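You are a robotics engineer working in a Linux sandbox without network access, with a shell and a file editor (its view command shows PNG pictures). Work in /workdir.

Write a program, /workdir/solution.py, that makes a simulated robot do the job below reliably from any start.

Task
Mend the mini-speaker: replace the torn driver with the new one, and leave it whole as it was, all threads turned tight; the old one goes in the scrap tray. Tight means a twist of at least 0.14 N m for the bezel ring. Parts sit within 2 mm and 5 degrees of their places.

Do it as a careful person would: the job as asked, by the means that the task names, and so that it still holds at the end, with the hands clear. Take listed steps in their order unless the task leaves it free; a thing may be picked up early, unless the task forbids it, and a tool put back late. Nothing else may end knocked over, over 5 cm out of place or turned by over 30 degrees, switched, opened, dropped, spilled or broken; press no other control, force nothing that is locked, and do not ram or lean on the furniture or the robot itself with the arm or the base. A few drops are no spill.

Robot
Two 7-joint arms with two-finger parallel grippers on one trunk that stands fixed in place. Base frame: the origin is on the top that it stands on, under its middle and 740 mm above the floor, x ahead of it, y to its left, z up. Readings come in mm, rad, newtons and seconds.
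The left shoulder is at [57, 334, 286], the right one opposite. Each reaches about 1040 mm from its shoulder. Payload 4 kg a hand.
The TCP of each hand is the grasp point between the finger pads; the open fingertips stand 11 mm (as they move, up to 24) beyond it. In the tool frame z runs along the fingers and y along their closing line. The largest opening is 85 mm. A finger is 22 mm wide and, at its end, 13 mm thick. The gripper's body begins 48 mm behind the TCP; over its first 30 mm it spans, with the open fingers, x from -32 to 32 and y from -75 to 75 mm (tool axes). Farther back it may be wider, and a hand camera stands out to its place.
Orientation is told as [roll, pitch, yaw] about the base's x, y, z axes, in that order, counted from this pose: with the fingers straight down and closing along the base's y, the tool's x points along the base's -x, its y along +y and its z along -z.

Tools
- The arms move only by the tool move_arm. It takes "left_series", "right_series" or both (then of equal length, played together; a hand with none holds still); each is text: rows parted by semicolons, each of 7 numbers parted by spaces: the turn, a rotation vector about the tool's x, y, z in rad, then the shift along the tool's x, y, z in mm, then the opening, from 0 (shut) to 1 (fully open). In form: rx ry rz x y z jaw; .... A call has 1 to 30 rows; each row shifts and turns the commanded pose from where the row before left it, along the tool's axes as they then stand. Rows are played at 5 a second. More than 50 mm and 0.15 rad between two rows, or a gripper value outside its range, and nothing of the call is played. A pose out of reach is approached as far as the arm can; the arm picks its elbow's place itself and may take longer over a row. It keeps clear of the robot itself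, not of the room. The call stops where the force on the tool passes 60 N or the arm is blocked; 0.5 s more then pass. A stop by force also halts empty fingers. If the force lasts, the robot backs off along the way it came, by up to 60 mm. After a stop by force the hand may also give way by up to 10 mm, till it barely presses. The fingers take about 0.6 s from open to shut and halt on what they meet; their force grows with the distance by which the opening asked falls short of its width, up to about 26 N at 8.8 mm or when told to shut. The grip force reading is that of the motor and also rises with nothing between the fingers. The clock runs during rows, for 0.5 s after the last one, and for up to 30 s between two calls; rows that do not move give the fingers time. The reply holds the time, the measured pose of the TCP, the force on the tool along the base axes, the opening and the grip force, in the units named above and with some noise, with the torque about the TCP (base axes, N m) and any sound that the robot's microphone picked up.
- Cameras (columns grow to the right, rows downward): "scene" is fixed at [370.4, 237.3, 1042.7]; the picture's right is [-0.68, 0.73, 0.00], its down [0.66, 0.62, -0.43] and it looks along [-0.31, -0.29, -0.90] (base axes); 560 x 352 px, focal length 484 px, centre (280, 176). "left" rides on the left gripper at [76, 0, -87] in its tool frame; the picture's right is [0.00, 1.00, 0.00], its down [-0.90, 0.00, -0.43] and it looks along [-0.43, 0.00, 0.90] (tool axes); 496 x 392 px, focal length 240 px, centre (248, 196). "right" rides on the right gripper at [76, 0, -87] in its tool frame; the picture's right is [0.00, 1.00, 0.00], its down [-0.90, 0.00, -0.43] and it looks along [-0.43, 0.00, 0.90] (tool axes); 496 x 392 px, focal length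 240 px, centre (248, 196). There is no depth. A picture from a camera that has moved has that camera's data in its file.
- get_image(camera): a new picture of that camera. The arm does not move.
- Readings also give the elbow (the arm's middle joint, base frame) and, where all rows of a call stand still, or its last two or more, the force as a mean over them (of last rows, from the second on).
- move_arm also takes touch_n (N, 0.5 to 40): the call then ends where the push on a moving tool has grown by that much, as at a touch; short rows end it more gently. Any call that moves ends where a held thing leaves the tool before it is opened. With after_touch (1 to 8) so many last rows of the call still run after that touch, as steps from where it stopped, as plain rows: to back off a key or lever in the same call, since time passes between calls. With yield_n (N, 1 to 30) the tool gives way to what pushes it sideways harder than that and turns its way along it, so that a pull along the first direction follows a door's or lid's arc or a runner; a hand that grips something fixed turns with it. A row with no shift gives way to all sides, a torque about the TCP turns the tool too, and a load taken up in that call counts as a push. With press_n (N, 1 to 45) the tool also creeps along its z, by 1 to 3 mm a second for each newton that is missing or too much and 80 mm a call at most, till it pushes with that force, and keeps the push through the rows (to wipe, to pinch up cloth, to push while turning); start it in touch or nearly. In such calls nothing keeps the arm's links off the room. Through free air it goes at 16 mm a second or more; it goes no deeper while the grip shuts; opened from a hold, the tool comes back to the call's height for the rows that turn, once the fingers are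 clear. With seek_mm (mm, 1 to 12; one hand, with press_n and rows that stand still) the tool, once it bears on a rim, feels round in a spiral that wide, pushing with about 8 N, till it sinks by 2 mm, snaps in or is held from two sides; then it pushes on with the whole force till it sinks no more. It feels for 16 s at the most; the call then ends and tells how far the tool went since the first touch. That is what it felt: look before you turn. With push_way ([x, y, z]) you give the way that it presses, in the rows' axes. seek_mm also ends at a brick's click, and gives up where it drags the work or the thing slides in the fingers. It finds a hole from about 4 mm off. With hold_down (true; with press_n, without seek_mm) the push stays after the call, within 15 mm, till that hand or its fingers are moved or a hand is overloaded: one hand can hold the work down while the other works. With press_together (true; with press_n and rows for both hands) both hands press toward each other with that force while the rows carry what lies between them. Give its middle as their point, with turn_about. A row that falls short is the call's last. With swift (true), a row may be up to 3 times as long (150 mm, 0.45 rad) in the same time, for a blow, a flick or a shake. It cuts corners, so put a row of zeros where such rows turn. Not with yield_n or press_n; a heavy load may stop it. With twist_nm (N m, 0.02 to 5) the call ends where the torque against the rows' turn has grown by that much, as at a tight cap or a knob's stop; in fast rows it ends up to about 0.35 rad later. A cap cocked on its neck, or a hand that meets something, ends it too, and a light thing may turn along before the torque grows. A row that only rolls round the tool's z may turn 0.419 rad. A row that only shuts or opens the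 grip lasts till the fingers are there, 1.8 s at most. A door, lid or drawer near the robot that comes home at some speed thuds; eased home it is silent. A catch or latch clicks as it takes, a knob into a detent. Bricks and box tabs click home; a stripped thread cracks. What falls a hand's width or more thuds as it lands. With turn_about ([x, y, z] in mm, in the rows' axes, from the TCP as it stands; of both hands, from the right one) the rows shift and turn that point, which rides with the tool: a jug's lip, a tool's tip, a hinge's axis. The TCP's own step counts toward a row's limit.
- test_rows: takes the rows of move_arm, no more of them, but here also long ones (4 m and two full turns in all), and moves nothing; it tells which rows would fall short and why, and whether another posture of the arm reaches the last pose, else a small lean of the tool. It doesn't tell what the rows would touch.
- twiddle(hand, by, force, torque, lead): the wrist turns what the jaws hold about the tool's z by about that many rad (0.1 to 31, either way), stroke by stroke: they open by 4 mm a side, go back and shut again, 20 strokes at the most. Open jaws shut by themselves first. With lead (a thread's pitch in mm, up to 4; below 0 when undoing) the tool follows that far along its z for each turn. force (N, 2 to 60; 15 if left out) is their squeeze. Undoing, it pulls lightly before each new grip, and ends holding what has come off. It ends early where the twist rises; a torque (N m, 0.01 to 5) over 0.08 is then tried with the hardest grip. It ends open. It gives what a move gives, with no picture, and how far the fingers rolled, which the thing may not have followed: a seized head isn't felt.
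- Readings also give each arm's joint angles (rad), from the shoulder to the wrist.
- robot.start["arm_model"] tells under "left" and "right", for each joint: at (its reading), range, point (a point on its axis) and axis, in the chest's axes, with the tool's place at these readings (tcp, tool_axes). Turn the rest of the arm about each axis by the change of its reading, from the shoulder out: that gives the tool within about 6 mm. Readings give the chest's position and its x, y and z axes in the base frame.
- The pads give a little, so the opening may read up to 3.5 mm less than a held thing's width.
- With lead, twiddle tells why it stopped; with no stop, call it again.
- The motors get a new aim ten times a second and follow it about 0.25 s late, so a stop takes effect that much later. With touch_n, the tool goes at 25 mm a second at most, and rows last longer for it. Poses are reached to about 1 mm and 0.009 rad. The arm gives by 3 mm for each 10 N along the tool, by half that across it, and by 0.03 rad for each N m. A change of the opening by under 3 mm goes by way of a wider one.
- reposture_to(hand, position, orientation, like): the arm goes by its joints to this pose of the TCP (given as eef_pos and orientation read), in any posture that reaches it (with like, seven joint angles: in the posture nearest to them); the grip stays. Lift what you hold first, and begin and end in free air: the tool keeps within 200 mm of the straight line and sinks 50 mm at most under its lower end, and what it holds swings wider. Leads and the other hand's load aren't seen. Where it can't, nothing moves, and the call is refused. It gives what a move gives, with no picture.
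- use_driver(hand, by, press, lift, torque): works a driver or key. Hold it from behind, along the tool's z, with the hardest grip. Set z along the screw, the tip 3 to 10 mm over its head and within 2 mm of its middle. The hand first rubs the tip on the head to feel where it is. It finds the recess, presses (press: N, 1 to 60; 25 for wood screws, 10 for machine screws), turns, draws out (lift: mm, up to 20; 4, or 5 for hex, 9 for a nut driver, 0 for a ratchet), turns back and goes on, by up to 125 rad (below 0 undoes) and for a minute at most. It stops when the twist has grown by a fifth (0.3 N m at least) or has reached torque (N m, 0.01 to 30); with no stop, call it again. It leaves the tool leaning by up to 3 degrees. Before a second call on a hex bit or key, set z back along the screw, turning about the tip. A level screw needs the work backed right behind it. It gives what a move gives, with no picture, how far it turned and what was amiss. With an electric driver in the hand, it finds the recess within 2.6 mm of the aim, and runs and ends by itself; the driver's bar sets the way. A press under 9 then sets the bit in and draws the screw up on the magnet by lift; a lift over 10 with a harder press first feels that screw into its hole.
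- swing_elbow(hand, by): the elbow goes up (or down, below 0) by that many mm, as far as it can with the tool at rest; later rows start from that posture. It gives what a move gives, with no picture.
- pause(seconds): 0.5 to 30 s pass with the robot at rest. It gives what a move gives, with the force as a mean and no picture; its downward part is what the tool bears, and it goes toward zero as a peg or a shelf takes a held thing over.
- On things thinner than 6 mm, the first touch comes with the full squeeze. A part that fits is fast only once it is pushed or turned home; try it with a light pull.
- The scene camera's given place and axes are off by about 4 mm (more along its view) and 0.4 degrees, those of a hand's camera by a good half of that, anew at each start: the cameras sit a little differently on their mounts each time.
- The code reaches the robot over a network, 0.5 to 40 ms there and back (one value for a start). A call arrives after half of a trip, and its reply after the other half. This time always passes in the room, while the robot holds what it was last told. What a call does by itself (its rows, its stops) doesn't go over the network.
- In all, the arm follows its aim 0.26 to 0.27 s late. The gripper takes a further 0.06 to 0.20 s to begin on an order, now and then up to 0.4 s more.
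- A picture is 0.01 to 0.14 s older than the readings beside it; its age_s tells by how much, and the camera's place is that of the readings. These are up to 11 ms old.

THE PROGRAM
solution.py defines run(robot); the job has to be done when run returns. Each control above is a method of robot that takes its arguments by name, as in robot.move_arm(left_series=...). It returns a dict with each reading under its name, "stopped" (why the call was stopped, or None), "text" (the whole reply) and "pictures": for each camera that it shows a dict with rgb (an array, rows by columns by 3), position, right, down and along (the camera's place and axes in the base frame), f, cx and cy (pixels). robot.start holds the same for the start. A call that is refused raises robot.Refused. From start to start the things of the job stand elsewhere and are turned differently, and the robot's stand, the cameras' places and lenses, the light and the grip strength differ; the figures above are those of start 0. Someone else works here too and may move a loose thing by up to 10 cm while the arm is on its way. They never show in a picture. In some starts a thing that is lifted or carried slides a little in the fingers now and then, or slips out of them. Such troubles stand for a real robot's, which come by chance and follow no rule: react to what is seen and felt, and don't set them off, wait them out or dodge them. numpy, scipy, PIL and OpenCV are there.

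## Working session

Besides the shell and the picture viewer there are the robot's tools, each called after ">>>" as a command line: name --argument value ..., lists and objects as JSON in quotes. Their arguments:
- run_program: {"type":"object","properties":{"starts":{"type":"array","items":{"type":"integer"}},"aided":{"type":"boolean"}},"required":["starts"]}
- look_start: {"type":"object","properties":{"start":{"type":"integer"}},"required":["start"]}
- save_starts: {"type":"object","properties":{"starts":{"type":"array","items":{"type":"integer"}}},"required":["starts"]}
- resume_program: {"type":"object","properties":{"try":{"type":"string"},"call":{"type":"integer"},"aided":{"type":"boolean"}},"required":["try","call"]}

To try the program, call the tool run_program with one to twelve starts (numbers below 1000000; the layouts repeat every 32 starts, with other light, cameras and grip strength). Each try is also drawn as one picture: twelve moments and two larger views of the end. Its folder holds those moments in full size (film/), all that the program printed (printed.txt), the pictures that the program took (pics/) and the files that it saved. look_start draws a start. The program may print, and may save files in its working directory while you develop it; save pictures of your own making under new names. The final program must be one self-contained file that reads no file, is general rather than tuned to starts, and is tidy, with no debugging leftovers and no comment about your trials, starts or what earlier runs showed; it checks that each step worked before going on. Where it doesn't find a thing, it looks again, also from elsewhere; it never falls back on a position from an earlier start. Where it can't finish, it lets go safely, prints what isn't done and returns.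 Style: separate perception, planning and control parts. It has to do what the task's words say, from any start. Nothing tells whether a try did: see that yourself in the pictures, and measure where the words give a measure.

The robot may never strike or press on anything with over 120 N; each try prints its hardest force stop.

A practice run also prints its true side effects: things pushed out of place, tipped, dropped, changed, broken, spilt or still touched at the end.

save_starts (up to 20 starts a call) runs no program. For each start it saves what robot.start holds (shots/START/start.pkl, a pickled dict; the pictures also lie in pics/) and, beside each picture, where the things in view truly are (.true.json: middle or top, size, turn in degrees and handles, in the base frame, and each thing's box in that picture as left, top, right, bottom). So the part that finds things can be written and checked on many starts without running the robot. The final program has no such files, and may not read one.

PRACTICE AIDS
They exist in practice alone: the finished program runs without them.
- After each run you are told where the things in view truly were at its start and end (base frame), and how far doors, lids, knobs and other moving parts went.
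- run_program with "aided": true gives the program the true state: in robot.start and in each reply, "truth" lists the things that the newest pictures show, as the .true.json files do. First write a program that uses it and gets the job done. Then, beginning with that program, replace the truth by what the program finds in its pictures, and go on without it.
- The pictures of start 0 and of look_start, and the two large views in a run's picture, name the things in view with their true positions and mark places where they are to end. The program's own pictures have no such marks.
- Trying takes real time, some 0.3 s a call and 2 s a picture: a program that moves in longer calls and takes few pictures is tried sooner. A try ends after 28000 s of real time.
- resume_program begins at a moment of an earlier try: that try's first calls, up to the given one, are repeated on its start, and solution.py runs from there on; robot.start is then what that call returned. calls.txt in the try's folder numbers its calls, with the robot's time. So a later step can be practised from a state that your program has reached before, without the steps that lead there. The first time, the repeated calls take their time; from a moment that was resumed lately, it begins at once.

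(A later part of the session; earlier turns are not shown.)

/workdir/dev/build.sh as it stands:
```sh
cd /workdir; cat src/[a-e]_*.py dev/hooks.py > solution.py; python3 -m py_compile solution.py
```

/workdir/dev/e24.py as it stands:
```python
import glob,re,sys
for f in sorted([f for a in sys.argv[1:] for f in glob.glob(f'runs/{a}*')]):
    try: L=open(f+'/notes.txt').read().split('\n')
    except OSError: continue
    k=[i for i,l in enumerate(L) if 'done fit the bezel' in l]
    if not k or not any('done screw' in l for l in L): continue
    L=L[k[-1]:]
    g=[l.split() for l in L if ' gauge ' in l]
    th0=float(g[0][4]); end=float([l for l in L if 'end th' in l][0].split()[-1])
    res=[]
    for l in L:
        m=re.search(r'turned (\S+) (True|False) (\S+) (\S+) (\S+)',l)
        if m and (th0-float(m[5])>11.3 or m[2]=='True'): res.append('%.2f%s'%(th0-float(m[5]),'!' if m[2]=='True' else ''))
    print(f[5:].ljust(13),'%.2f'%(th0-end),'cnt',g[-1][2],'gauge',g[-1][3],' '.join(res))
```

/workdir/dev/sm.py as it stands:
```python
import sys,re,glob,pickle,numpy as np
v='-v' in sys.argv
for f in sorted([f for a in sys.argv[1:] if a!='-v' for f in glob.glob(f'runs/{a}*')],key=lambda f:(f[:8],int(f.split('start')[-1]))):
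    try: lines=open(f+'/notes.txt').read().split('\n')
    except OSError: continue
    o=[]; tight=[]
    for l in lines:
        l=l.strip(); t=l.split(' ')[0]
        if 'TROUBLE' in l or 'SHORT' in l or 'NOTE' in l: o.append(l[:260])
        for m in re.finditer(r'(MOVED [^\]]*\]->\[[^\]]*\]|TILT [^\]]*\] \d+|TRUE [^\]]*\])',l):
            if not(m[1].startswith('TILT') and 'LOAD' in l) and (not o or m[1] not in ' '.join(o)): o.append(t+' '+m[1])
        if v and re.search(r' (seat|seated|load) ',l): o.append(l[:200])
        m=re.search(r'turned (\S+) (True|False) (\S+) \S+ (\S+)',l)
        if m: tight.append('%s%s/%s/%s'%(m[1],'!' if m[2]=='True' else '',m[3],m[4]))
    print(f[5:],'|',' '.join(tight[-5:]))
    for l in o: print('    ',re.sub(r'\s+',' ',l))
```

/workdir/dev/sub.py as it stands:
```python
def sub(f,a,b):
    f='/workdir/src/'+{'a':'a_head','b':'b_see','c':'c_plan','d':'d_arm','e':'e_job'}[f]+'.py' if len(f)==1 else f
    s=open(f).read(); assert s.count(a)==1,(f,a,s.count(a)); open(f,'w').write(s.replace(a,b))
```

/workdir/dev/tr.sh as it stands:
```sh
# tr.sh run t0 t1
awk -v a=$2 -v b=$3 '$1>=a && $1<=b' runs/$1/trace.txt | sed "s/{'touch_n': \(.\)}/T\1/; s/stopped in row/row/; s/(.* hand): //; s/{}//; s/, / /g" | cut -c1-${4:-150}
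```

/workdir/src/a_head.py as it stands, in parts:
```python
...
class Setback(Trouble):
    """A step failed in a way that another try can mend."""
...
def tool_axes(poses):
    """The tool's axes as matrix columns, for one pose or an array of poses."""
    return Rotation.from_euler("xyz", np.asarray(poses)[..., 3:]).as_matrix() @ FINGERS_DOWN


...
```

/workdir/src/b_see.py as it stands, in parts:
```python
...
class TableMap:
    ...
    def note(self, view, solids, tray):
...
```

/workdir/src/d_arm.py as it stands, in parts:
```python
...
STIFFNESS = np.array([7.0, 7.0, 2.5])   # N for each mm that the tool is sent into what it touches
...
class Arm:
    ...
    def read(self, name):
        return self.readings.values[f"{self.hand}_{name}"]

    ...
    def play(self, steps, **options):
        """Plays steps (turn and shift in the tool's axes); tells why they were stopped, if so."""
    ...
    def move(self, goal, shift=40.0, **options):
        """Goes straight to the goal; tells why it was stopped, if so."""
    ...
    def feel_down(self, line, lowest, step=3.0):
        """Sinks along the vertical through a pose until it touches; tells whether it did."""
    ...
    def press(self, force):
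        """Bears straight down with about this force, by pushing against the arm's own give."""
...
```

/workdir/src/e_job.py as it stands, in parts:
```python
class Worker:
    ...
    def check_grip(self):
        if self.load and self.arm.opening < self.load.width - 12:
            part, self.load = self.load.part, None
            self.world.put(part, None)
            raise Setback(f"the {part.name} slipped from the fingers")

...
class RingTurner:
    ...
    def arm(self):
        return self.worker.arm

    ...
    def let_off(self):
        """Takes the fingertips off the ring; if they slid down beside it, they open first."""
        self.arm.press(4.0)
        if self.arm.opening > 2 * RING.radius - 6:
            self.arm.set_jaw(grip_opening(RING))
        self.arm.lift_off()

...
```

```bash
cd /workdir; f(){ t=$(grep "NOTE holds" runs/$1/notes.txt | tail -1 | awk '{print $1}'); echo "== $1"; sh dev/tr.sh $1 $(python3 -c "print($t-30,$t+12)") 170 | sed 's/ el .*q \[[^]]*\]//' ; }; f 048_start102; f 049_start115
```

```text
== 048_start102
564.4 l [126.6 14.9 97.3] [-0.005 0.009 1.917] F [0.2 0.1 0.3] M 0.05 w 54.1 {'twist_nm': 0.17} row 25 the torque grew by th
567.4 l [125.4 12.8 96.3] [-0.014 0.021 1.913] F [-4.1 5.7 40.1] M 0.05 w 46.3   
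568.2 l [125.6 13.0 96.4] [-0.012 0.023 1.911] F [-3.4 2.8 36.7] M 0.06 w 46.2   
568.9 l [125.7 12.9 96.5] [-0.012 0.023 1.911] F [-2.7 3.3 36.7] M 0.04 w 46.2   
569.7 l [125.6 12.9 96.4] [-0.014 0.026 1.911] F [-3.6 1.9 36.9] M 0.05 w 46.2   
570.4 l [125.1 12.8 96.3] [-0.019 0.028 1.911] F [-1.2 1.0 37.3] M 0.03 w 46.2   
574.8 l [124.8 13.6 97.9] [-0.023 0.012 1.63] F [-0.5 1.1 4.0] M -0.05 w 42.0 {'twist_nm': 0.3} row 8 the torque grew by the
576.8 l [124.4 12.5 95.2] [-0.052 0.016 1.633] F [-1.6 4.4 30.6] M 0.17 w 46.3   
578.2 l [124.8 12.2 94.7] [-0.059 0.016 1.637] F [-0.1 5.3 37.4] M 0.08 w 47.9   
579.0 l [124.8 12.1 94.7] [-0.059 0.019 1.637] F [-1.2 3.7 37.2] M 0.12 w 47.9   
579.7 l [124.8 12.1 94.7] [-0.059 0.019 1.637] F [0.8 2.8 37.9] M 0.03 w 47.9   
580.5 l [124.6 12.1 94.8] [-0.059 0.021 1.637] F [0.1 2.2 36.1] M 0.02 w 47.0   
581.5 l [124.5 11.3 96.4] [-0.061 0.024 1.644] F [-1.5 1.6 8.7] M 0.08 w 41.6 {'twist_nm': 0.17} row 3 the torque grew by th
582.2 l [123.1 10.3 95.4] [-0.065 0.025 1.642] F [-1.4 0.4 2.4] M -0.01 w 43.2  row 1 the held thing left the tool; the comm
584.9 l [126.3 11.0 89.7] [-0.082 0.033 1.649] F [3.1 5.4 20.8] M 0.15 w 47.3   
586.8 l [128.2 10.5 87.1] [-0.096 0.04 1.653] F [3.8 6.3 30.5] M 0.14 w 49.5   
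588.2 l [127.8 10.3 87.0] [-0.098 0.042 1.653] F [4.6 6.0 36.3] M 0.13 w 48.8   
589.0 l [128.6 10.3 86.6] [-0.094 0.044 1.653] F [2.8 4.2 38.4] M 0.09 w 49.5   
589.9 l [128.3 9.7 90.1] [-0.099 0.047 1.649] F [-3.4 -0.5 8.8] M 0.01 w 45.2 {'twist_nm': 0.17} row 2 the torque grew by th
591.4 l [127.8 9.7 89.4] [-0.099 0.045 1.651] F [-2.4 1.7 11.5] M 0.0 w 45.2   
592.7 l [127.4 9.9 88.8] [-0.101 0.045 1.648] F [-2.1 2.6 13.2] M 0.0 w 46.1   
593.4 l [127.1 10.1 88.6] [-0.103 0.045 1.649] F [-1.0 1.1 14.2] M 0.03 w 46.1   
595.1 l [127.1 10.0 89.9] [-0.096 0.045 1.649] F [-1.8 -0.1 6.5] M -0.01 w 45.5   
596.2 l [126.4 9.7 91.3] [-0.1 0.047 1.649] F [-1.7 0.9 4.4] M -0.03 w 44.4  row 1 the held thing left the tool; the command
598.1 l [125.3 10.5 103.7] [-0.097 0.045 1.649] F [0.2 0.0 0.4] M -0.01 w 43.3   
599.3 l [124.3 11.3 200.1] [-0.098 0.047 1.649] F [0.7 0.5 -0.1] M 0.03 w 43.3   
== 049_start115
474.2 l [12.7 -131.6 96.9] [0.0 0.012 1.771] F [-1.0 3.9 36.9] M 0.04 w 45.8 {'twist_nm': 0.17}  
477.2 l [12.2 -131.2 98.1] [-0.007 0.012 1.326] F [-0.1 -0.3 2.8] M -0.02 w 41.7 {'twist_nm': 0.17} row 13 the torque grew b
479.8 l [9.8 -134.3 96.5] [-0.009 0.018 1.327] F [-2.1 5.8 28.8] M 0.07 w 45.3   
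481.3 l [9.2 -133.9 95.9] [-0.018 0.024 1.326] F [-3.1 6.9 33.8] M 0.05 w 46.8   
482.0 l [8.9 -133.8 95.7] [-0.021 0.028 1.327] F [-1.8 6.5 36.5] M 0.06 w 47.1   
482.8 l [8.7 -133.7 95.7] [-0.022 0.031 1.326] F [-2.4 3.5 35.7] M 0.02 w 46.9   
483.5 l [8.6 -133.7 95.4] [-0.024 0.031 1.325] F [-1.6 4.7 37.0] M 0.02 w 47.3   
484.4 l [8.4 -133.8 98.0] [-0.021 0.032 1.318] F [-0.4 1.0 3.9] M 0.01 w 39.9 {'twist_nm': 0.3} row 2 the torque grew by the
486.9 l [9.6 -134.9 95.4] [-0.044 0.031 1.321] F [2.4 6.6 27.0] M 0.15 w 45.2   
488.0 l [10.3 -135.1 94.6] [-0.051 0.035 1.321] F [2.5 6.9 33.4] M 0.18 w 46.7   
488.9 l [10.6 -135.4 94.2] [-0.052 0.037 1.321] F [2.9 6.4 35.2] M 0.12 w 48.1   
489.6 l [10.6 -135.5 94.2] [-0.052 0.04 1.321] F [3.5 5.7 36.6] M 0.12 w 48.7   
490.9 l [10.1 -135.5 94.0] [-0.06 0.042 1.323] F [1.8 3.3 36.7] M 0.1 w 47.4   
491.9 l [9.3 -135.5 96.3] [-0.065 0.049 1.327] F [-1.4 0.8 5.8] M 0.06 w 42.6 {'twist_nm': 0.17} row 3 the torque grew by th
494.3 l [8.9 -136.1 94.1] [-0.073 0.047 1.33] F [-1.1 8.3 27.5] M 0.16 w 45.2   
495.4 l [9.3 -136.6 92.9] [-0.084 0.052 1.333] F [0.5 7.0 33.5] M 0.17 w 47.1   
496.4 l [9.4 -136.7 92.6] [-0.086 0.054 1.333] F [1.1 6.5 35.1] M 0.17 w 48.1   
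497.1 l [9.6 -136.7 92.4] [-0.087 0.058 1.333] F [1.2 4.8 37.2] M 0.12 w 48.5   
498.4 l [9.5 -137.0 92.6] [-0.091 0.058 1.332] F [0.8 4.7 34.7] M 0.09 w 48.5   
499.2 l [8.1 -136.4 95.0] [-0.099 0.059 1.321] F [-1.4 2.1 7.5] M 0.04 w 41.8 {'twist_nm': 0.17} row 2 the torque grew by th
500.2 l [8.2 -136.9 94.9] [-0.098 0.059 1.323] F [-1.3 3.1 12.6] M 0.1 w 41.8   
500.9 l [7.8 -136.5 94.6] [-0.101 0.059 1.323] F [0.1 2.8 11.6] M 0.08 w 41.8   
501.6 l [7.6 -136.5 94.5] [-0.103 0.061 1.323] F [-0.9 3.3 13.3] M 0.06 w 41.8   
502.4 l [7.8 -136.3 94.5] [-0.103 0.061 1.323] F [-2.2 2.5 13.5] M 0.06 w 41.8   
503.1 l [7.7 -136.4 94.5] [-0.103 0.061 1.323] F [-0.2 1.7 12.7] M 0.02 w 41.8   
504.0 l [7.3 -136.2 94.8] [-0.099 0.063 1.321] F [-0.2 0.5 7.5] M -0.02 w 41.8   
504.8 l [7.5 -136.0 95.1] [-0.098 0.063 1.32] F [-0.1 -1.0 5.0] M -0.04 w 41.7   
505.9 l [8.9 -133.7 98.8] [-0.095 0.059 1.323] F [-0.8 -0.7 -0.3] M 0.01 w 43.4  row 4 the held thing left the tool; the com
507.1 l [8.1 -132.8 107.5] [-0.096 0.061 1.323] F [0.0 0.7 -0.3] M -0.01 w 43.4   
508.2 l [9.4 -133.6 201.2] [-0.096 0.063 1.323] F [0.7 -0.4 0.2] M 0.0 w 43.4   
```

```bash
cd /workdir/dev && cat > ed52.py <<'EOF'
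from sub import sub
sub('d','''    def press(self, force):
        """Bears straight down with about this force, by pushing against the arm's own give."""
        for _ in range(5):
            excess = np.array(self.read("wrist_force")) - [0.0, 0.0, force]
            if np.abs(excess).max() < 2.0:
                break
            shift = (excess / STIFFNESS) @ tool_axes(self.pose)
            rows = math.ceil(np.linalg.norm(shift) / 2)
            self.play([[0, 0, 0, *shift / rows]] * rows)
''','''    def press(self, force, lean=(0.0, 0.0)):
        """Bears straight down with about this force, by pushing against the arm's own give, and
        keeps the tool at this roll and pitch. Tells whether the tool stayed up."""
        floor = self.pose[2] - 4.5
        for _ in range(5):
            pose, excess = self.pose, np.array(self.read("wrist_force")) - [0.0, 0.0, force]
            if np.abs(excess).max() < 2.0 or pose[2] < floor:
                break
            self.move(pose + np.r_[excess / STIFFNESS, 0.6 * (lean - pose[3:5]), 0.0], 2.0)
        return self.pose[2] >= floor
''')
sub('d','''        self.play(np.zeros((2, 6)), seek_mm=3, press_n=8)
        self.press(1.0)
''','''        lean = self.pose[3:5]
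        self.play(np.zeros((2, 6)), seek_mm=3, press_n=8)
        self.press(1.0, lean)
''')
sub('e','''        self.arm.press(self.LIGHT_PRESS)
        height = self.arm.pose[2]
''','''        self.press(self.LIGHT_PRESS)
        height = self.arm.pose[2]
''')
sub('e','''    def gauge(self):''','''    def press(self, force):
        if not self.arm.press(force):
            self.let_off()
            raise Setback("the fingertips slid off the ring")

    def gauge(self):''')
sub('e','''        self.arm.press(press)
        turned, self.resisted''','''        self.press(press)
        turned, self.resisted''')
sub('e','''        touched = arm.feel_down(pose, pose[2] - 7.0, step=5.0)
        self.check_grip()
        note("set down", part.name, arm.pose[2] - pose[2], touched)
''','''        arm.feel_down(pose, pose[2] - 7.0, step=5.0)
        self.check_grip()
        note("set down", part.name, arm.pose[2] - pose[2])
''')
sub('e','''self.arm.read("wrist_force"), self.arm.opening)''','''self.arm.read("wrist_force"), self.arm.opening, self.arm.pose[2:5])''')
EOF
python3 ed52.py && cd .. && sh dev/build.sh && cat > dev/e25.py <<'EOF'
# lean and sinking of the hand while it presses on the ring
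import glob,re,sys,numpy as np
for f in sorted([f for a in sys.argv[1:] for f in glob.glob(f'runs/{a}*')]):
    R=[]
    for l in open(f+'/trace.txt'):
        m=re.match(r'(\S+) . \[(.*?)\] \[(.*?)\] F \[(.*?)\] M (\S+) w (\S+)',l)
        if m: R.append([float(m[1]),*eval(m[2]),*eval(m[3]),*eval(m[4]),float(m[5]),float(m[6])])
    R=np.array(R); P=R[(R[:,9]>25)&(R[:,3]<105)]
    if len(P): print(f[5:].ljust(13),'n %d lean max %.3f  zmin %.1f  side mean %.1f max %.1f  w %.1f..%.1f  |M| max %.2f'%(len(P),np.hypot(P[:,4],P[:,5]).max(),P[:,3].min(),np.hypot(P[:,7],P[:,8]).mean(),np.hypot(P[:,7],P[:,8]).max(),P[:,11].min(),P[:,11].max(),np.abs(P[:,10]).max()))
EOF
python3 dev/e25.py 048 049
```

```text
048_start102  n 24 lean max 0.107  zmin 86.6  side mean 4.4 max 7.6  w 45.9..49.5  |M| max 0.17
048_start105  n 33 lean max 0.026  zmin 96.2  side mean 5.1 max 7.8  w 45.8..47.3  |M| max 0.07
048_start110  n 33 lean max 0.052  zmin 96.5  side mean 5.8 max 8.6  w 44.4..46.2  |M| max 0.07
048_start46   n 32 lean max 0.017  zmin 97.0  side mean 5.4 max 7.5  w 44.3..45.6  |M| max 0.04
048_start69   n 32 lean max 0.044  zmin 96.8  side mean 5.4 max 9.3  w 44.4..45.3  |M| max 0.08
048_start70   n 32 lean max 0.014  zmin 96.8  side mean 3.3 max 5.1  w 45.4..46.1  |M| max 0.06
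048_start78   n 34 lean max 0.059  zmin 96.6  side mean 5.6 max 9.1  w 44.9..46.8  |M| max 0.08
048_start86   n 26 lean max 0.035  zmin 96.7  side mean 4.8 max 7.7  w 44.2..45.3  |M| max 0.06
048_start87   n 29 lean max 0.056  zmin 93.2  side mean 4.1 max 8.4  w 44.3..47.5  |M| max 0.07
048_start91   n 31 lean max 0.114  zmin 92.5  side mean 4.9 max 7.5  w 42.3..49.2  |M| max 0.25
048_start93   n 33 lean max 0.111  zmin 93.1  side mean 5.7 max 11.7  w 45.8..48.9  |M| max 0.18
048_start95   n 36 lean max 0.073  zmin 94.6  side mean 6.1 max 10.6  w 42.5..46.8  |M| max 0.06
049_start111  n 34 lean max 0.116  zmin 92.3  side mean 5.3 max 8.1  w 40.7..48.4  |M| max 0.17
049_start112  n 34 lean max 0.060  zmin 97.0  side mean 6.2 max 9.2  w 43.4..44.9  |M| max 0.08
049_start113  n 26 lean max 0.048  zmin 97.0  side mean 5.5 max 8.8  w 42.5..44.9  |M| max 0.06
049_start114  n 33 lean max 0.028  zmin 96.6  side mean 5.1 max 8.4  w 44.3..45.4  |M| max 0.05
049_start115  n 33 lean max 0.108  zmin 92.4  side mean 5.3 max 8.4  w 45.0..48.7  |M| max 0.18
049_start116  n 25 lean max 0.089  zmin 94.4  side mean 6.0 max 8.9  w 45.9..49.3  |M| max 0.15
049_start117  n 30 lean max 0.062  zmin 95.4  side mean 6.1 max 10.0  w 45.8..49.8  |M| max 0.06
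049_start118  n 32 lean max 0.010  zmin 97.1  side mean 4.6 max 7.8  w 43.8..44.8  |M| max 0.04
049_start119  n 26 lean max 0.036  zmin 96.6  side mean 3.8 max 6.8  w 45.0..46.4  |M| max 0.10
049_start120  n 69 lean max 0.065  zmin 94.0  side mean 5.1 max 8.0  w 45.4..49.6  |M| max 0.23
049_start121  n 47 lean max 0.025  zmin 96.7  side mean 4.9 max 8.1  w 41.7..45.4  |M| max 0.06
049_start122  n 32 lean max 0.133  zmin 49.5  side mean 4.8 max 8.2  w 39.7..57.1  |M| max 0.19
```

>>> run_program --starts '[102,115,122,95,69,91,93,111,120,121,87,116]' --aided true

```text
start 102: the program ran to its end; ended at 612 s after 538 calls; force stops 0; side effects: none; picture: runs/050_start102/film.png
truly, at the start (base frame, mm): mini-speaker body middle [109.0, 17.0, 27.0], turned -72.0 degrees; new driver middle [116.0, -184.0, 14.0], turned 8.0 degrees; mesh cap middle [109.0, 17.0, 68.0], turned -72.0 degrees; bezel ring middle [109.0, 17.0, 61.0], turned -72.0 degrees; can scrap top [70.0, 160.0, 4.0], turned -90.0 degrees; lid middle [500.0, -430.0, 153.0], turned -70.0 degrees; penetrating oil can middle [500.0, -430.0, 81.0], turned -70.0 degrees; glue bottle middle [500.0, 370.0, 88.0], turned -90.0 degrees; leaflet middle [297.0, -112.0, 133.0], turned -83.0 degrees; scrap tray middle [70.0, 160.0, 14.0], turned -90.0 degrees
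truly, at the end (base frame, mm): mini-speaker body middle [132.0, 9.0, 27.0], turned -76.0 degrees; new driver middle [132.0, 9.0, 53.0], turned 2.0 degrees; mesh cap middle [132.0, 10.0, 68.0], turned -37.0 degrees; bezel ring middle [132.0, 9.0, 61.0], turned -49.0 degrees; torn driver middle [70.0, 148.0, 18.0], turned -82.0 degrees; can scrap top [70.0, 160.0, 4.0], turned -90.0 degrees; leaflet middle [297.0, -112.0, 133.0], turned -83.0 degrees; scrap tray middle [70.0, 160.0, 14.0], turned -90.0 degrees; lid middle [500.0, -430.0, 153.0], turned -70.0 degrees; penetrating oil can middle [500.0, -430.0, 81.0], turned -70.0 degrees

start 115: the program ran to its end; ended at 578 s after 483 calls; force stops 0; side effects: none; picture: runs/050_start115/film.png
truly, at the start (base frame, mm): mini-speaker body middle [12.0, -126.0, 27.0], turned -77.0 degrees; new driver middle [248.0, -244.0, 14.0], turned 71.0 degrees; mesh cap middle [12.0, -126.0, 68.0], turned -77.0 degrees; bezel ring middle [12.0, -126.0, 61.0], turned -77.0 degrees; can scrap top [120.0, 110.0, 4.0], turned -90.0 degrees; lid middle [550.0, -480.0, 153.0], turned -70.0 degrees; leaflet middle [373.0, 39.0, 133.0], turned -73.0 degrees; penetrating oil can middle [550.0, -480.0, 81.0], turned -70.0 degrees
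truly, at the end (base frame, mm): mini-speaker body middle [4.0, -156.0, 27.0], turned -81.0 degrees; new driver middle [4.0, -156.0, 53.0], turned 60.0 degrees; mesh cap middle [5.0, -156.0, 68.0], turned -82.0 degrees; bezel ring middle [4.0, -156.0, 61.0], turned 109.0 degrees; torn driver middle [122.0, 107.0, 18.0], turned -51.0 degrees; can scrap top [120.0, 110.0, 4.0], turned -90.0 degrees; scrap tray middle [120.0, 110.0, 14.0], turned -90.0 degrees; lid middle [550.0, -480.0, 153.0], turned -70.0 degrees; penetrating oil can middle [550.0, -480.0, 81.0], turned -70.0 degrees; leaflet middle [373.0, 39.0, 133.0], turned -73.0 degrees

start 122: the program ran to its end; ended at 550 s after 469 calls; force stops 0; side effects: none; picture: runs/050_start122/film.png
truly, at the start (base frame, mm): mini-speaker body middle [35.0, -138.0, 27.0], turned -45.0 degrees; mesh cap middle [35.0, -138.0, 68.0], turned -45.0 degrees; bezel ring middle [35.0, -138.0, 61.0], turned -45.0 degrees; can scrap top [70.0, 160.0, 4.0], turned -90.0 degrees; lid middle [500.0, -430.0, 153.0], turned -70.0 degrees; penetrating oil can middle [500.0, -430.0, 81.0], turned -70.0 degrees; leaflet middle [359.0, -95.0, 133.0], turned -93.0 degrees
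truly, at the end (base frame, mm): mini-speaker body middle [24.0, -160.0, 27.0], turned -52.0 degrees; new driver middle [24.0, -160.0, 53.0], turned -57.0 degrees; mesh cap middle [24.0, -160.0, 68.0], turned -63.0 degrees; bezel ring middle [24.0, -160.0, 61.0], turned 109.0 degrees; torn driver middle [71.0, 151.0, 18.0], turned -7.0 degrees; can scrap top [70.0, 160.0, 4.0], turned -90.0 degrees; lid middle [500.0, -430.0, 153.0], turned -70.0 degrees; leaflet middle [359.0, -95.0, 133.0], turned -93.0 degrees; scrap tray middle [70.0, 160.0, 14.0], turned -90.0 degrees; penetrating oil can middle [500.0, -430.0, 81.0], turned -70.0 degrees

start 95: the program ran to its end; ended at 630 s after 558 calls; force stops 0; side effects: none; picture: runs/050_start95/film.png
truly, at the start (base frame, mm): mini-speaker body middle [94.0, -169.0, 27.0], turned -72.0 degrees; new driver middle [183.0, -157.0, 14.0], turned -165.0 degrees; mesh cap middle [94.0, -169.0, 68.0], turned -72.0 degrees; bezel ring middle [94.0, -169.0, 61.0], turned -72.0 degrees; lid middle [550.0, -480.0, 153.0], turned -70.0 degrees; penetrating oil can middle [550.0, -480.0, 81.0], turned -70.0 degrees; leaflet middle [390.0, 51.0, 133.0], turned -96.0 degrees; glue bottle middle [550.0, 320.0, 88.0], turned -90.0 degrees
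truly, at the end (base frame, mm): mini-speaker body middle [93.0, -173.0, 27.0], turned -75.0 degrees; new driver middle [92.0, -173.0, 53.0], turned -168.0 degrees; mesh cap middle [92.0, -173.0, 68.0], turned -65.0 degrees; bezel ring middle [93.0, -173.0, 61.0], turned -20.0 degrees; torn driver middle [119.0, 105.0, 18.0], turned -81.0 degrees; can scrap top [120.0, 110.0, 4.0], turned -90.0 degrees; scrap tray middle [120.0, 110.0, 14.0], turned -90.0 degrees; lid middle [550.0, -480.0, 153.0], turned -70.0 degrees; leaflet middle [390.0, 51.0, 133.0], turned -96.0 degrees; penetrating oil can middle [550.0, -480.0, 81.0], turned -70.0 degrees
truly, parts that move: way bar (green end pushed in: it drives in; red: o slides from -5 (shut) to 5 (open) mm: 5 at the start, 5 to 5 on the way, 5 at the end

start 69: the program ran to its end; ended at 512 s after 431 calls; force stops 0; side effects: none; picture: runs/050_start69/film.png
truly, at the start (base frame, mm): mini-speaker body middle [101.0, -96.0, 27.0], turned -124.0 degrees; new driver middle [110.0, -213.0, 14.0], turned -146.0 degrees; mesh cap middle [101.0, -96.0, 68.0], turned -124.0 degrees; bezel ring middle [101.0, -96.0, 61.0], turned -124.0 degrees; can scrap top [120.0, 110.0, 4.0], turned -90.0 degrees; leaflet middle [422.0, -55.0, 133.0], turned -88.0 degrees; lid middle [550.0, -480.0, 153.0], turned -70.0 degrees; penetrating oil can middle [550.0, -480.0, 81.0], turned -70.0 degrees
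truly, at the end (base frame, mm): mini-speaker body middle [99.0, -105.0, 27.0], turned -125.0 degrees; new driver middle [99.0, -106.0, 53.0], turned 169.0 degrees; mesh cap middle [99.0, -106.0, 68.0], turned -145.0 degrees; bezel ring middle [99.0, -105.0, 61.0], turned -102.0 degrees; torn driver middle [123.0, 102.0, 18.0], turned -180.0 degrees; can scrap top [120.0, 110.0, 4.0], turned -90.0 degrees; scrap tray middle [120.0, 110.0, 14.0], turned -90.0 degrees; leaflet middle [422.0, -55.0, 133.0], turned -88.0 degrees; lid middle [550.0, -480.0, 153.0], turned -70.0 degrees; penetrating oil can middle [550.0, -480.0, 81.0], turned -70.0 degrees

start 91: the program ran to its end; ended at 545 s after 473 calls; force stops 0; side effects: none; picture: runs/050_start91/film.png
truly, at the start (base frame, mm): mini-speaker body middle [72.0, -96.0, 27.0], turned -129.0 degrees; new driver middle [155.0, -85.0, 14.0], turned 83.0 degrees; mesh cap middle [72.0, -96.0, 68.0], turned -129.0 degrees; bezel ring middle [72.0, -96.0, 61.0], turned -129.0 degrees; torn driver middle [72.0, -96.0, 53.0], turned -129.0 degrees; can scrap top [120.0, 110.0, 4.0], turned -90.0 degrees; lid middle [550.0, -480.0, 153.0], turned -70.0 degrees; penetrating oil can middle [550.0, -480.0, 81.0], turned -70.0 degrees; leaflet middle [350.0, -96.0, 133.0], turned -86.0 degrees
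truly, at the end (base frame, mm): mini-speaker body middle [74.0, -102.0, 27.0], turned -132.0 degrees; new driver middle [75.0, -101.0, 53.0], turned 0.0 degrees; mesh cap middle [74.0, -101.0, 68.0], turned -119.0 degrees; bezel ring middle [74.0, -102.0, 61.0], turned -88.0 degrees; torn driver middle [119.0, 104.0, 18.0], turned -68.0 degrees; can scrap top [120.0, 110.0, 4.0], turned -90.0 degrees; scrap tray middle [120.0, 110.0, 14.0], turned -90.0 degrees; leaflet middle [350.0, -96.0, 133.0], turned -86.0 degrees; lid middle [550.0, -480.0, 153.0], turned -70.0 degrees; penetrating oil can middle [550.0, -480.0, 81.0], turned -70.0 degrees

start 93: the program ran to its end; ended at 501 s after 436 calls; force stops 0; side effects: none; picture: runs/050_start93/film.png
truly, at the start (base frame, mm): mini-speaker body middle [91.0, -92.0, 27.0], turned -37.0 degrees; new driver middle [43.0, -234.0, 14.0], turned -118.0 degrees; mesh cap middle [91.0, -92.0, 68.0], turned -37.0 degrees; bezel ring middle [91.0, -92.0, 61.0], turned -37.0 degrees; can scrap top [70.0, 160.0, 4.0], turned -90.0 degrees; lid middle [500.0, -430.0, 153.0], turned -70.0 degrees; leaflet middle [346.0, -131.0, 133.0], turned -107.0 degrees; penetrating oil can middle [500.0, -430.0, 81.0], turned -70.0 degrees
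truly, at the end (base frame, mm): mini-speaker body middle [87.0, -99.0, 27.0], turned -37.0 degrees; new driver middle [87.0, -99.0, 53.0], turned -8.0 degrees; mesh cap middle [87.0, -99.0, 68.0], turned 4.0 degrees; bezel ring middle [87.0, -99.0, 61.0], turned 114.0 degrees; torn driver middle [69.0, 146.0, 18.0], turned 39.0 degrees; can scrap top [70.0, 160.0, 4.0], turned -90.0 degrees; leaflet middle [346.0, -131.0, 133.0], turned -107.0 degrees; lid middle [500.0, -430.0, 153.0], turned -70.0 degrees; scrap tray middle [70.0, 160.0, 14.0], turned -90.0 degrees; penetrating oil can middle [500.0, -430.0, 81.0], turned -70.0 degrees

start 111: the program ran to its end; ended at 514 s after 430 calls; force stops 0; side effects: none; picture: runs/050_start111/film.png
truly, at the start (base frame, mm): mini-speaker body middle [21.0, -133.0, 27.0], turned -55.0 degrees; new driver middle [207.0, -151.0, 14.0], turned 166.0 degrees; mesh cap middle [21.0, -133.0, 68.0], turned -55.0 degrees; bezel ring middle [21.0, -133.0, 61.0], turned -55.0 degrees; torn driver middle [21.0, -133.0, 53.0], turned -55.0 degrees; can scrap top [120.0, 110.0, 4.0], turned -90.0 degrees; lid middle [550.0, -480.0, 153.0], turned -70.0 degrees; penetrating oil can middle [550.0, -480.0, 81.0], turned -70.0 degrees; leaflet middle [376.0, -189.0, 133.0], turned -91.0 degrees
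truly, at the end (base frame, mm): mini-speaker body middle [20.0, -140.0, 27.0], turned -57.0 degrees; new driver middle [20.0, -140.0, 53.0], turned 161.0 degrees; mesh cap middle [21.0, -140.0, 68.0], turned -36.0 degrees; bezel ring middle [20.0, -140.0, 61.0], turned -18.0 degrees; torn driver middle [118.0, 107.0, 18.0], turned -83.0 degrees; can scrap top [120.0, 110.0, 4.0], turned -90.0 degrees; scrap tray middle [120.0, 110.0, 14.0], turned -90.0 degrees; lid middle [550.0, -480.0, 153.0], turned -70.0 degrees; leaflet middle [376.0, -189.0, 133.0], turned -91.0 degrees; penetrating oil can middle [550.0, -480.0, 81.0], turned -70.0 degrees

start 120: the program ran to its end; ended at 502 s after 429 calls; force stops 0; side effects: none; picture: runs/050_start120/film.png
truly, at the start (base frame, mm): mini-speaker body middle [33.0, 123.0, 27.0], turned 89.0 degrees; new driver middle [114.0, 133.0, 14.0], turned 84.0 degrees; mesh cap middle [33.0, 123.0, 68.0], turned 89.0 degrees; bezel ring middle [33.0, 123.0, 61.0], turned 89.0 degrees; torn driver middle [33.0, 123.0, 53.0], turned 89.0 degrees; can scrap top [30.0, -160.0, 4.0], turned 90.0 degrees
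truly, at the end (base frame, mm): mini-speaker body middle [31.0, 134.0, 27.0], turned 89.0 degrees; new driver middle [30.0, 134.0, 53.0], turned 70.0 degrees; mesh cap middle [30.0, 133.0, 68.0], turned 169.0 degrees; bezel ring middle [31.0, 134.0, 61.0], turned 161.0 degrees; torn driver middle [29.0, -151.0, 18.0], turned 67.0 degrees; can scrap top [30.0, -160.0, 4.0], turned 90.0 degrees; leaflet middle [-254.0, 102.0, 133.0], turned 75.0 degrees; scrap tray middle [30.0, -160.0, 14.0], turned 90.0 degrees

start 121: the program ran to its end; ended at 539 s after 454 calls; force stops 0; side effects: none; picture: runs/050_start121/film.png
truly, at the start (base frame, mm): mini-speaker body middle [86.0, 85.0, 27.0], turned 57.0 degrees; new driver middle [11.0, 210.0, 14.0], turned -167.0 degrees; mesh cap middle [86.0, 85.0, 68.0], turned 57.0 degrees; bezel ring middle [86.0, 85.0, 61.0], turned 57.0 degrees; torn driver middle [86.0, 85.0, 53.0], turned 57.0 degrees; can scrap top [30.0, -160.0, 4.0], turned 90.0 degrees
truly, at the end (base frame, mm): mini-speaker body middle [83.0, 94.0, 27.0], turned 68.0 degrees; new driver middle [83.0, 94.0, 53.0], turned -165.0 degrees; mesh cap middle [84.0, 94.0, 68.0], turned 50.0 degrees; bezel ring middle [83.0, 94.0, 61.0], turned 144.0 degrees; torn driver middle [32.0, -152.0, 18.0], turned 8.0 degrees; can scrap top [30.0, -160.0, 4.0], turned 90.0 degrees; leaflet middle [-211.0, 48.0, 133.0], turned 99.0 degrees; scrap tray middle [30.0, -160.0, 14.0], turned 90.0 degrees

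start 87: the program ran to its end; ended at 570 s after 489 calls; force stops 0; side effects: none; picture: runs/050_start87/film.png
truly, at the start (base frame, mm): mini-speaker body middle [113.0, -10.0, 27.0], turned -87.0 degrees; new driver middle [123.0, -87.0, 14.0], turned 88.0 degrees; mesh cap middle [113.0, -10.0, 68.0], turned -87.0 degrees; bezel ring middle [113.0, -10.0, 61.0], turned -87.0 degrees; torn driver middle [113.0, -10.0, 53.0], turned -87.0 degrees; can scrap top [162.0, 137.0, 4.0], turned 116.0 degrees; leaflet middle [413.0, 214.0, 133.0], turned -83.0 degrees; lid middle [550.0, -280.0, 153.0], turned -70.0 degrees; penetrating oil can middle [550.0, -280.0, 81.0], turned -70.0 degrees; glue bottle middle [550.0, 520.0, 88.0], turned -90.0 degrees; scrap tray middle [162.0, 137.0, 14.0], turned 116.0 degrees
truly, at the end (base frame, mm): mini-speaker body middle [134.0, -4.0, 27.0], turned -92.0 degrees; new driver middle [133.0, -4.0, 53.0], turned 31.0 degrees; mesh cap middle [133.0, -4.0, 68.0], turned -82.0 degrees; bezel ring middle [134.0, -4.0, 61.0], turned -50.0 degrees; torn driver middle [164.0, 135.0, 18.0], turned -86.0 degrees; can scrap top [162.0, 137.0, 4.0], turned 116.0 degrees; scrap tray middle [162.0, 137.0, 14.0], turned 116.0 degrees; leaflet middle [413.0, 214.0, 133.0], turned -83.0 degrees; glue bottle middle [550.0, 520.0, 88.0], turned -90.0 degrees

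start 116: the program ran to its end; ended at 651 s after 581 calls; force stops 0; side effects: none; picture: runs/050_start116/film.png
truly, at the start (base frame, mm): mini-speaker body middle [6.0, 189.0, 27.0], turned -78.0 degrees; new driver middle [222.0, -86.0, 14.0], turned 116.0 degrees; mesh cap middle [6.0, 189.0, 68.0], turned -78.0 degrees; bezel ring middle [6.0, 189.0, 61.0], turned -78.0 degrees; torn driver middle [6.0, 189.0, 53.0], turned -78.0 degrees; can scrap top [182.0, 121.0, 4.0], turned -38.0 degrees; leaflet middle [453.0, 133.0, 133.0], turned -80.0 degrees; cross screwdriver middle [250.0, 569.0, 101.0], turned -90.0 degrees; electric cross screwdriver middle [249.0, 652.0, 159.0], turned -90.0 degrees; glue bottle middle [550.0, 520.0, 88.0], turned -90.0 degrees; scrap tray middle [182.0, 121.0, 14.0], turned -38.0 degrees; lid middle [550.0, -280.0, 153.0], turned -70.0 degrees; penetrating oil can middle [550.0, -280.0, 81.0], turned -70.0 degrees
truly, at the end (base frame, mm): mini-speaker body middle [2.0, 206.0, 27.0], turned -78.0 degrees; new driver middle [2.0, 205.0, 53.0], turned 112.0 degrees; mesh cap middle [2.0, 204.0, 68.0], turned -86.0 degrees; bezel ring middle [2.0, 206.0, 61.0], turned -59.0 degrees; scrap tray middle [182.0, 121.0, 14.0], turned -38.0 degrees; leaflet middle [453.0, 133.0, 133.0], turned -80.0 degrees; cross screwdriver middle [250.0, 569.0, 101.0], turned -90.0 degrees; glue bottle middle [550.0, 520.0, 88.0], turned -90.0 degrees
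```

```bash
cd /workdir; python3 dev/sm.py 050 | grep -v -e TRUE -e "MOVED mini" -e "end th" -e "NOTE holds"; python3 dev/e24.py 050; python3 dev/e25.py 050; grep -i "torn" runs/050_start116/notes.txt | tail -5 | cut -c1-220
```

```text
050_start69 | -0.22/0.00/2.81 -2.42!/0.03/0.40 -0.01!/-0.02/0.40 0.00!/-0.05/0.42 -0.01!/0.00/0.40
050_start87 | 0.00!/0.05/0.73 -0.00!/0.05/0.72 -0.00!/0.00/0.72 0.00!/0.00/0.75 -0.01!/0.00/0.73
     514.9 TROUBLE the fingertips slid off the ring ['screw_tight', 'pull_home', 'holds', 'turn', 'press']
050_start91 | -0.35/0.00/2.86 -2.12!/0.00/0.75 -0.01!/-0.05/0.75 0.01!/-0.04/0.77 -0.01!/0.03/0.77
     66.0 TROUBLE the fingertips slid off the ring ['work', 'unscrew', 'unscrew', 'turn', 'press']
     366.7 TROUBLE the bezel ring slipped from the fingers ['seat', 'hover_over', 'go', 'follow_route', 'check_grip']
050_start93 | -0.34/0.00/3.58 -0.84!/0.04/2.72 -0.08!/0.05/2.64 0.00!/0.01/2.65 -0.01!/-0.03/2.65
050_start95 | -1.44/0.04/2.22 -1.28!/0.01/0.93 -0.01!/0.05/0.94 -0.00!/-0.01/0.96 -0.01!/0.04/0.96
050_start102 | -0.35/0.01/2.57 -2.12!/0.00/0.47 -0.01!/0.00/0.47 0.00!/-0.06/0.49 -0.01!/-0.05/0.47
050_start111 | -0.34/0.01/2.81 -2.15!/-0.01/0.68 -0.01!/0.00/0.68 -0.00!/-0.04/0.70 -0.00!/-0.01/0.68
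050_start115 | 0.00!/-0.03/4.10 -0.82!/0.00/3.32 -0.00!/0.02/3.30 0.00!/-0.01/3.33 -0.01!/0.02/3.32
     524.5 TROUBLE the fingertips slid off the ring ['screw_tight', 'pull_home', 'holds', 'turn', 'press']
050_start116 | -1.62/0.01/1.06 -0.77!/0.00/0.31 -0.01!/0.01/0.31 0.01!/-0.02/0.33 -0.01!/0.01/0.31
     235.0 TROUBLE the bezel ring slipped from the fingers ['lay_aside', 'set_down', 'go', 'follow_route', 'check_grip']
     264.6 TROUBLE the mesh cap slipped from the fingers ['work', 'bring', 'lay_aside', 'set_down', 'check_grip']
     392.8 TROUBLE the bezel ring slipped from the fingers ['seat', 'hover_over', 'go', 'follow_route', 'check_grip']
050_start120 | -0.34/0.05/3.35 -2.13!/0.03/1.24 -0.01!/-0.02/1.24 0.00!/0.03/1.24 -0.01!/-0.03/1.26
050_start121 | -0.33/0.00/2.39 -0.80!/0.02/1.57 -0.24!/0.05/1.34 0.00!/0.06/1.36 -0.04!/0.05/1.33
     394.4 NOTE sought bezel ring [0. 0. 0.2] sition: [-0.0, 0.0, 285.7]
050_start122 | -0.34/0.01/4.99 -2.20!/-0.01/2.79 -0.01!/-0.03/2.81 0.00!/0.00/2.83 -0.00!/0.02/2.83
     106.8 TROUBLE the fingertips slid off the ring ['work', 'unscrew', 'unscrew', 'turn', 'press']
050_start102  13.79 cnt 13.87 gauge 13.02 11.35 11.69 13.79! 13.79! 13.77! 13.79!
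050_start111  13.79 cnt 13.92 gauge 13.86 11.31 11.66 13.79! 13.79! 13.77! 13.79!
050_start115  13.77 cnt 16.91 gauge 19.72 12.36 12.99! 13.01! 12.99! 13.77! 13.79! 13.76! 13.77!
050_start116  13.77 cnt 13.79 gauge 13.86 11.43 13.04 13.79! 13.79! 13.77! 13.79!
050_start120  13.78 cnt 13.88 gauge 12.60 11.34 11.69 13.80! 13.80! 13.80! 13.78!
050_start121  12.65 cnt 12.83 gauge 12.18 11.59 12.41! 12.64! 12.62! 12.65!
050_start122  13.77 cnt 13.95 gauge 13.44 11.59 13.79! 13.77! 13.75! 13.75!
050_start69   13.79 cnt 13.83 gauge 13.86 11.38 13.79! 13.79! 13.77! 13.79!
050_start87   13.81 cnt 13.90 gauge 11.76 11.35 11.68 13.81! 13.81! 13.82! 13.82! 13.79! 13.81!
050_start91   13.77 cnt 13.87 gauge 13.86 11.35 11.68 13.79! 13.79! 13.77! 13.77!
050_start93   12.60 cnt 12.66 gauge 13.44 11.33 11.66 12.52! 12.60! 12.59! 12.59!
050_start95   13.77 cnt 15.44 gauge 13.86 12.51 13.80! 13.79! 13.77! 13.77!
050_start102  n 31 lean max 0.015  zmin 96.5  side mean 3.8 max 7.1  w 45.4..46.9  |M| max 0.11
050_start111  n 33 lean max 0.016  zmin 96.4  side mean 4.9 max 9.7  w 40.9..45.7  |M| max 0.10
050_start115  n 55 lean max 0.016  zmin 92.9  side mean 5.7 max 9.4  w 44.5..52.0  |M| max 0.10
050_start116  n 32 lean max 0.013  zmin 96.4  side mean 5.1 max 8.0  w 45.4..47.2  |M| max 0.07
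050_start120  n 33 lean max 0.013  zmin 96.4  side mean 5.3 max 9.4  w 45.1..47.0  |M| max 0.07
050_start121  n 32 lean max 0.016  zmin 96.9  side mean 4.9 max 8.6  w 43.8..44.9  |M| max 0.08
050_start122  n 33 lean max 0.018  zmin 92.0  side mean 5.4 max 9.3  w 37.8..48.6  |M| max 0.14
050_start69   n 28 lean max 0.010  zmin 96.8  side mean 5.1 max 8.4  w 39.2..45.0  |M| max 0.07
050_start87   n 44 lean max 0.012  zmin 92.9  side mean 3.8 max 6.3  w 41.8..58.8  |M| max 0.26
050_start91   n 36 lean max 0.011  zmin 92.1  side mean 4.6 max 8.0  w 39.9..61.6  |M| max 0.08
050_start93   n 32 lean max 0.014  zmin 96.7  side mean 5.7 max 9.6  w 45.1..47.1  |M| max 0.07
050_start95   n 47 lean max 0.015  zmin 96.8  side mean 5.1 max 9.1  w 43.8..45.2  |M| max 0.15
 503.7 look 37 spea [  4.7 192.6   1.6] err [-0.3 -0.4] torn [183.3 121.8   4. ] err [-0.7 -0.2] tray [174. 125.]
 527.0 look 38 spea [  4.5 192.8   1.2] err [-0.5 -0.2] torn [183.3 122.    4. ] err [-0.7 -0. ] tray [174. 125.]
 544.3 look 39 spea [  4.5 193.6   0.7] err [-0.5 -0.4] torn [183.4 122.    4. ] err [-0.6  0. ] tray [174. 125.]
 561.4 look 40 spea [  4.1 193.5   0.4] err [ 0.1 -0.5] torn [183.4 122.    4. ] err [-0.6 -0. ] tray [174. 125.]
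 598.6 look 41 spea [  3.7 195.2  -0.1] err [-0.3  0.2] torn [183.  121.9   4. ] err [-1.  -0.1] tray [173. 126.]
```

```bash
cd /workdir; f(){ echo "== $1"; sh dev/tr.sh $1 $2 $3 170 | sed 's/ el .*q \[[^]]*\]//' ; }; f 050_start91 50 68; f 050_start122 92 108;  f 050_start87 492 516; f 050_start115 500 526
```

```text
== 050_start91
50.1 l [73.4 -96.0 102.1] [-0.002 0.004 -1.044] F [0.3 -0.7 -0.3] M -0.02 w 43.6 T3  
50.8 l [72.5 -96.2 101.5] [0.005 -0.004 -1.052] F [-0.1 -0.1 0.3] M -0.01 w 43.6 T4  
51.5 l [72.7 -96.4 98.1] [0.004 -0.002 -1.051] F [0.1 -0.3 0.9] M 0.05 w 43.6 T3  
52.5 l [72.6 -96.4 98.0] [0.002 -0.004 -1.047] F [-0.3 -0.2 0.7] M -0.01 w 43.6 T3 row 1 the force on the tool changed by as
53.7 l [72.6 -96.5 97.8] [0.0 -0.002 -1.047] F [0.1 0.1 11.0] M 0.02 w 43.6   
54.4 l [72.6 -96.5 97.7] [0.0 -0.002 -1.047] F [0.3 0.5 12.8] M -0.01 w 43.9   
56.8 l [71.0 -98.7 97.9] [-0.002 -0.004 -1.052] F [-0.6 0.8 31.0] M -0.08 w 39.9   
58.8 l [70.6 -98.8 96.5] [0.002 -0.004 -1.049] F [-1.4 2.7 38.3] M 0.02 w 46.5   
60.0 l [70.9 -98.8 92.1] [-0.004 -0.003 -1.047] F [-0.4 1.1 31.4] M 0.05 w 61.6   
61.7 l [71.6 -98.3 97.4] [-0.005 0.0 -1.047] F [-1.1 -0.7 17.1] M -0.06 w 43.8   
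62.9 l [72.2 -97.3 97.9] [-0.002 0.0 -1.044] F [1.8 -2.8 6.1] M 0.03 w 42.4   
64.0 l [73.2 -96.4 98.3] [0.002 0.007 -1.042] F [0.7 0.3 0.9] M 0.02 w 41.8  row 1 the held thing left the tool; the command
64.7 l [73.3 -96.7 98.1] [0.0 0.007 -1.044] F [-0.7 0.9 2.4] M -0.02 w 43.2   
66.0 l [73.9 -96.7 109.7] [0.0 -0.002 -1.042] F [-0.1 0.3 -0.2] M 0.0 w 43.2   
67.2 l [73.4 -96.2 149.5] [0.0 -0.003 -1.042] F [-0.1 0.6 0.8] M 0.01 w 43.2   
== 050_start122
92.1 l [34.3 -138.3 98.7] [0.002 0.0 -1.047] F [-0.5 -0.5 0.6] M -0.02 w 43.9 T3 row 1 the force on the tool changed by as m
94.3 l [35.1 -141.5 99.9] [-0.005 -0.007 -1.047] F [2.0 0.2 12.9] M 0.05 w 36.4   
95.2 l [35.4 -141.0 98.6] [-0.01 -0.007 -1.045] F [2.3 1.1 2.5] M 0.03 w 42.5  row 1 the held thing left the tool; the comma
96.3 l [35.6 -142.0 97.6] [-0.014 -0.007 -1.046] F [0.6 0.6 9.7] M 0.02 w 43.3   
97.1 l [35.2 -141.7 96.7] [-0.01 -0.007 -1.044] F [1.3 1.3 12.7] M 0.0 w 43.3   
99.0 l [33.1 -142.5 93.1] [-0.012 -0.005 -1.049] F [-0.9 4.3 24.0] M 0.02 w 48.1   
100.8 l [33.5 -142.9 92.4] [-0.005 -0.007 -1.049] F [-1.0 4.4 33.1] M -0.09 w 48.6   
101.7 l [33.5 -142.9 92.0] [-0.011 -0.005 -1.051] F [-0.1 3.5 32.8] M -0.04 w 47.9   
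104.1 l [34.4 -142.3 94.4] [0.012 0.005 -1.049] F [-1.4 1.3 18.6] M 0.0 w 46.1   
105.5 l [35.6 -141.7 97.0] [0.009 0.003 -1.04] F [1.9 0.8 3.5] M 0.02 w 44.5  row 3 the held thing left the tool; the comman
106.8 l [35.3 -142.2 109.4] [0.009 0.003 -1.04] F [-0.1 -1.2 -0.2] M 0.0 w 42.8   
107.9 l [35.3 -142.4 150.5] [0.011 0.003 -1.038] F [0.0 -0.4 0.1] M 0.02 w 42.8   
== 050_start87
492.2 r [134.0 -8.0 97.2] [0.002 0.008 -0.674] F [0.1 -2.9 35.9] M 0.02 w 44.9 {'twist_nm': 0.17}  
497.8 r [135.0 -8.2 97.8] [-0.007 0.014 -1.629] F [-0.3 -0.2 4.3] M 0.01 w 42.2 {'twist_nm': 0.17} row 26 the torque grew by
500.4 r [135.2 -6.8 97.2] [0.002 0.007 -1.627] F [0.2 -6.3 35.7] M -0.02 w 42.2   
501.1 r [135.5 -6.8 97.2] [-0.002 0.007 -1.628] F [1.5 -4.1 35.7] M 0.03 w 41.9   
501.8 r [135.8 -6.7 97.3] [-0.004 0.003 -1.628] F [-1.0 -3.6 38.1] M -0.03 w 42.5   
502.6 r [135.6 -6.6 97.3] [-0.004 0.003 -1.628] F [0.6 -4.5 38.5] M -0.06 w 42.5   
503.3 r [135.5 -6.5 97.3] [-0.002 0.003 -1.628] F [0.6 -3.6 37.0] M -0.01 w 42.5   
504.1 r [135.3 -6.4 98.1] [-0.002 0.005 -1.627] F [-0.5 -0.6 6.2] M 0.05 w 39.5 {'twist_nm': 0.3} row 2 the torque grew by t
506.1 r [135.7 -6.4 97.4] [-0.002 0.01 -1.628] F [-0.3 -4.5 31.7] M 0.03 w 41.8   
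507.6 r [135.5 -5.9 92.9] [-0.002 0.0 -1.628] F [-2.2 -4.5 32.2] M -0.26 w 58.8   
509.9 r [136.4 -5.9 97.6] [0.002 0.007 -1.632] F [-0.4 -0.5 10.6] M -0.01 w 40.5   
511.3 r [136.1 -6.0 97.5] [0.0 -0.001 -1.632] F [-0.2 0.0 1.3] M 0.0 w 43.2  row 2 the held thing left the tool; the command
512.0 r [136.1 -5.8 97.4] [0.0 0.0 -1.632] F [0.9 0.4 2.0] M 0.0 w 43.2   
512.8 r [136.1 -5.8 97.3] [0.0 -0.001 -1.632] F [0.3 0.2 7.3] M -0.03 w 43.2   
513.5 r [136.1 -5.8 97.4] [0.0 -0.001 -1.632] F [-0.6 -0.1 2.5] M 0.0 w 43.2   
514.9 r [135.8 -5.5 111.1] [0.0 0.0 -1.633] F [-0.1 -0.6 -0.9] M 0.02 w 43.2   
516.0 r [135.8 -6.3 149.6] [0.002 0.0 -1.633] F [0.4 0.0 -0.1] M 0.02 w 43.2   
== 050_start115
501.2 l [13.5 -137.7 97.9] [0.005 0.009 2.325] F [-0.1 1.9 3.3] M 0.02 w 41.9 {'twist_nm': 0.17} row 18 the torque grew by t
503.7 l [13.7 -139.5 96.9] [0.005 0.007 2.327] F [1.5 5.4 27.0] M -0.01 w 45.3   
505.3 l [13.5 -139.7 96.4] [0.003 0.01 2.326] F [1.5 6.3 33.9] M -0.04 w 47.1   
506.1 l [14.0 -140.0 96.0] [0.007 0.004 2.326] F [2.9 6.4 36.0] M -0.01 w 47.2   
506.9 l [14.3 -139.8 96.0] [0.009 0.004 2.326] F [1.2 4.9 37.0] M 0.0 w 47.2   
507.6 l [14.2 -139.9 95.9] [0.009 0.004 2.326] F [0.8 4.6 36.6] M -0.02 w 47.2   
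508.5 l [14.2 -139.6 98.4] [0.005 0.002 2.318] F [0.5 3.0 10.0] M 0.01 w 39.2 {'twist_nm': 0.3} row 2 the torque grew by the
510.9 l [14.2 -141.6 96.5] [0.002 0.005 2.316] F [1.1 5.0 24.3] M 0.04 w 45.2   
512.0 l [14.4 -141.5 96.0] [0.007 0.007 2.316] F [1.2 5.9 33.6] M 0.01 w 47.4   
512.7 l [15.0 -141.4 95.9] [0.008 -0.002 2.314] F [0.0 6.8 35.5] M 0.04 w 47.7   
513.4 l [15.1 -141.3 95.8] [0.01 0.0 2.314] F [-0.2 5.7 36.4] M -0.03 w 48.0   
514.2 l [14.9 -141.4 95.8] [0.007 0.005 2.315] F [1.4 4.5 37.0] M 0.03 w 47.4   
515.0 l [14.1 -141.5 97.7] [0.003 0.007 2.316] F [-0.9 1.1 5.2] M -0.03 w 41.7 {'twist_nm': 0.17} row 2 the torque grew by t
517.0 l [13.6 -142.4 95.2] [0.017 0.004 2.312] F [-0.1 6.7 24.8] M -0.08 w 46.8   
518.6 l [12.4 -144.1 92.9] [0.012 0.007 2.314] F [-1.1 4.6 30.9] M -0.05 w 52.0   
520.9 l [13.5 -143.3 95.9] [0.005 0.009 2.314] F [-0.1 2.0 14.9] M 0.03 w 46.1   
522.7 l [14.3 -143.0 97.3] [-0.003 -0.002 2.313] F [0.7 1.1 4.3] M 0.0 w 43.7  row 3 the held thing left the tool; the comma
524.5 l [13.6 -142.9 110.0] [-0.005 -0.002 2.313] F [-0.2 -0.2 0.2] M 0.01 w 43.2   
525.7 l [13.4 -142.3 151.0] [-0.005 -0.002 2.313] F [-0.1 -0.3 0.3] M -0.02 w 43.2   
```

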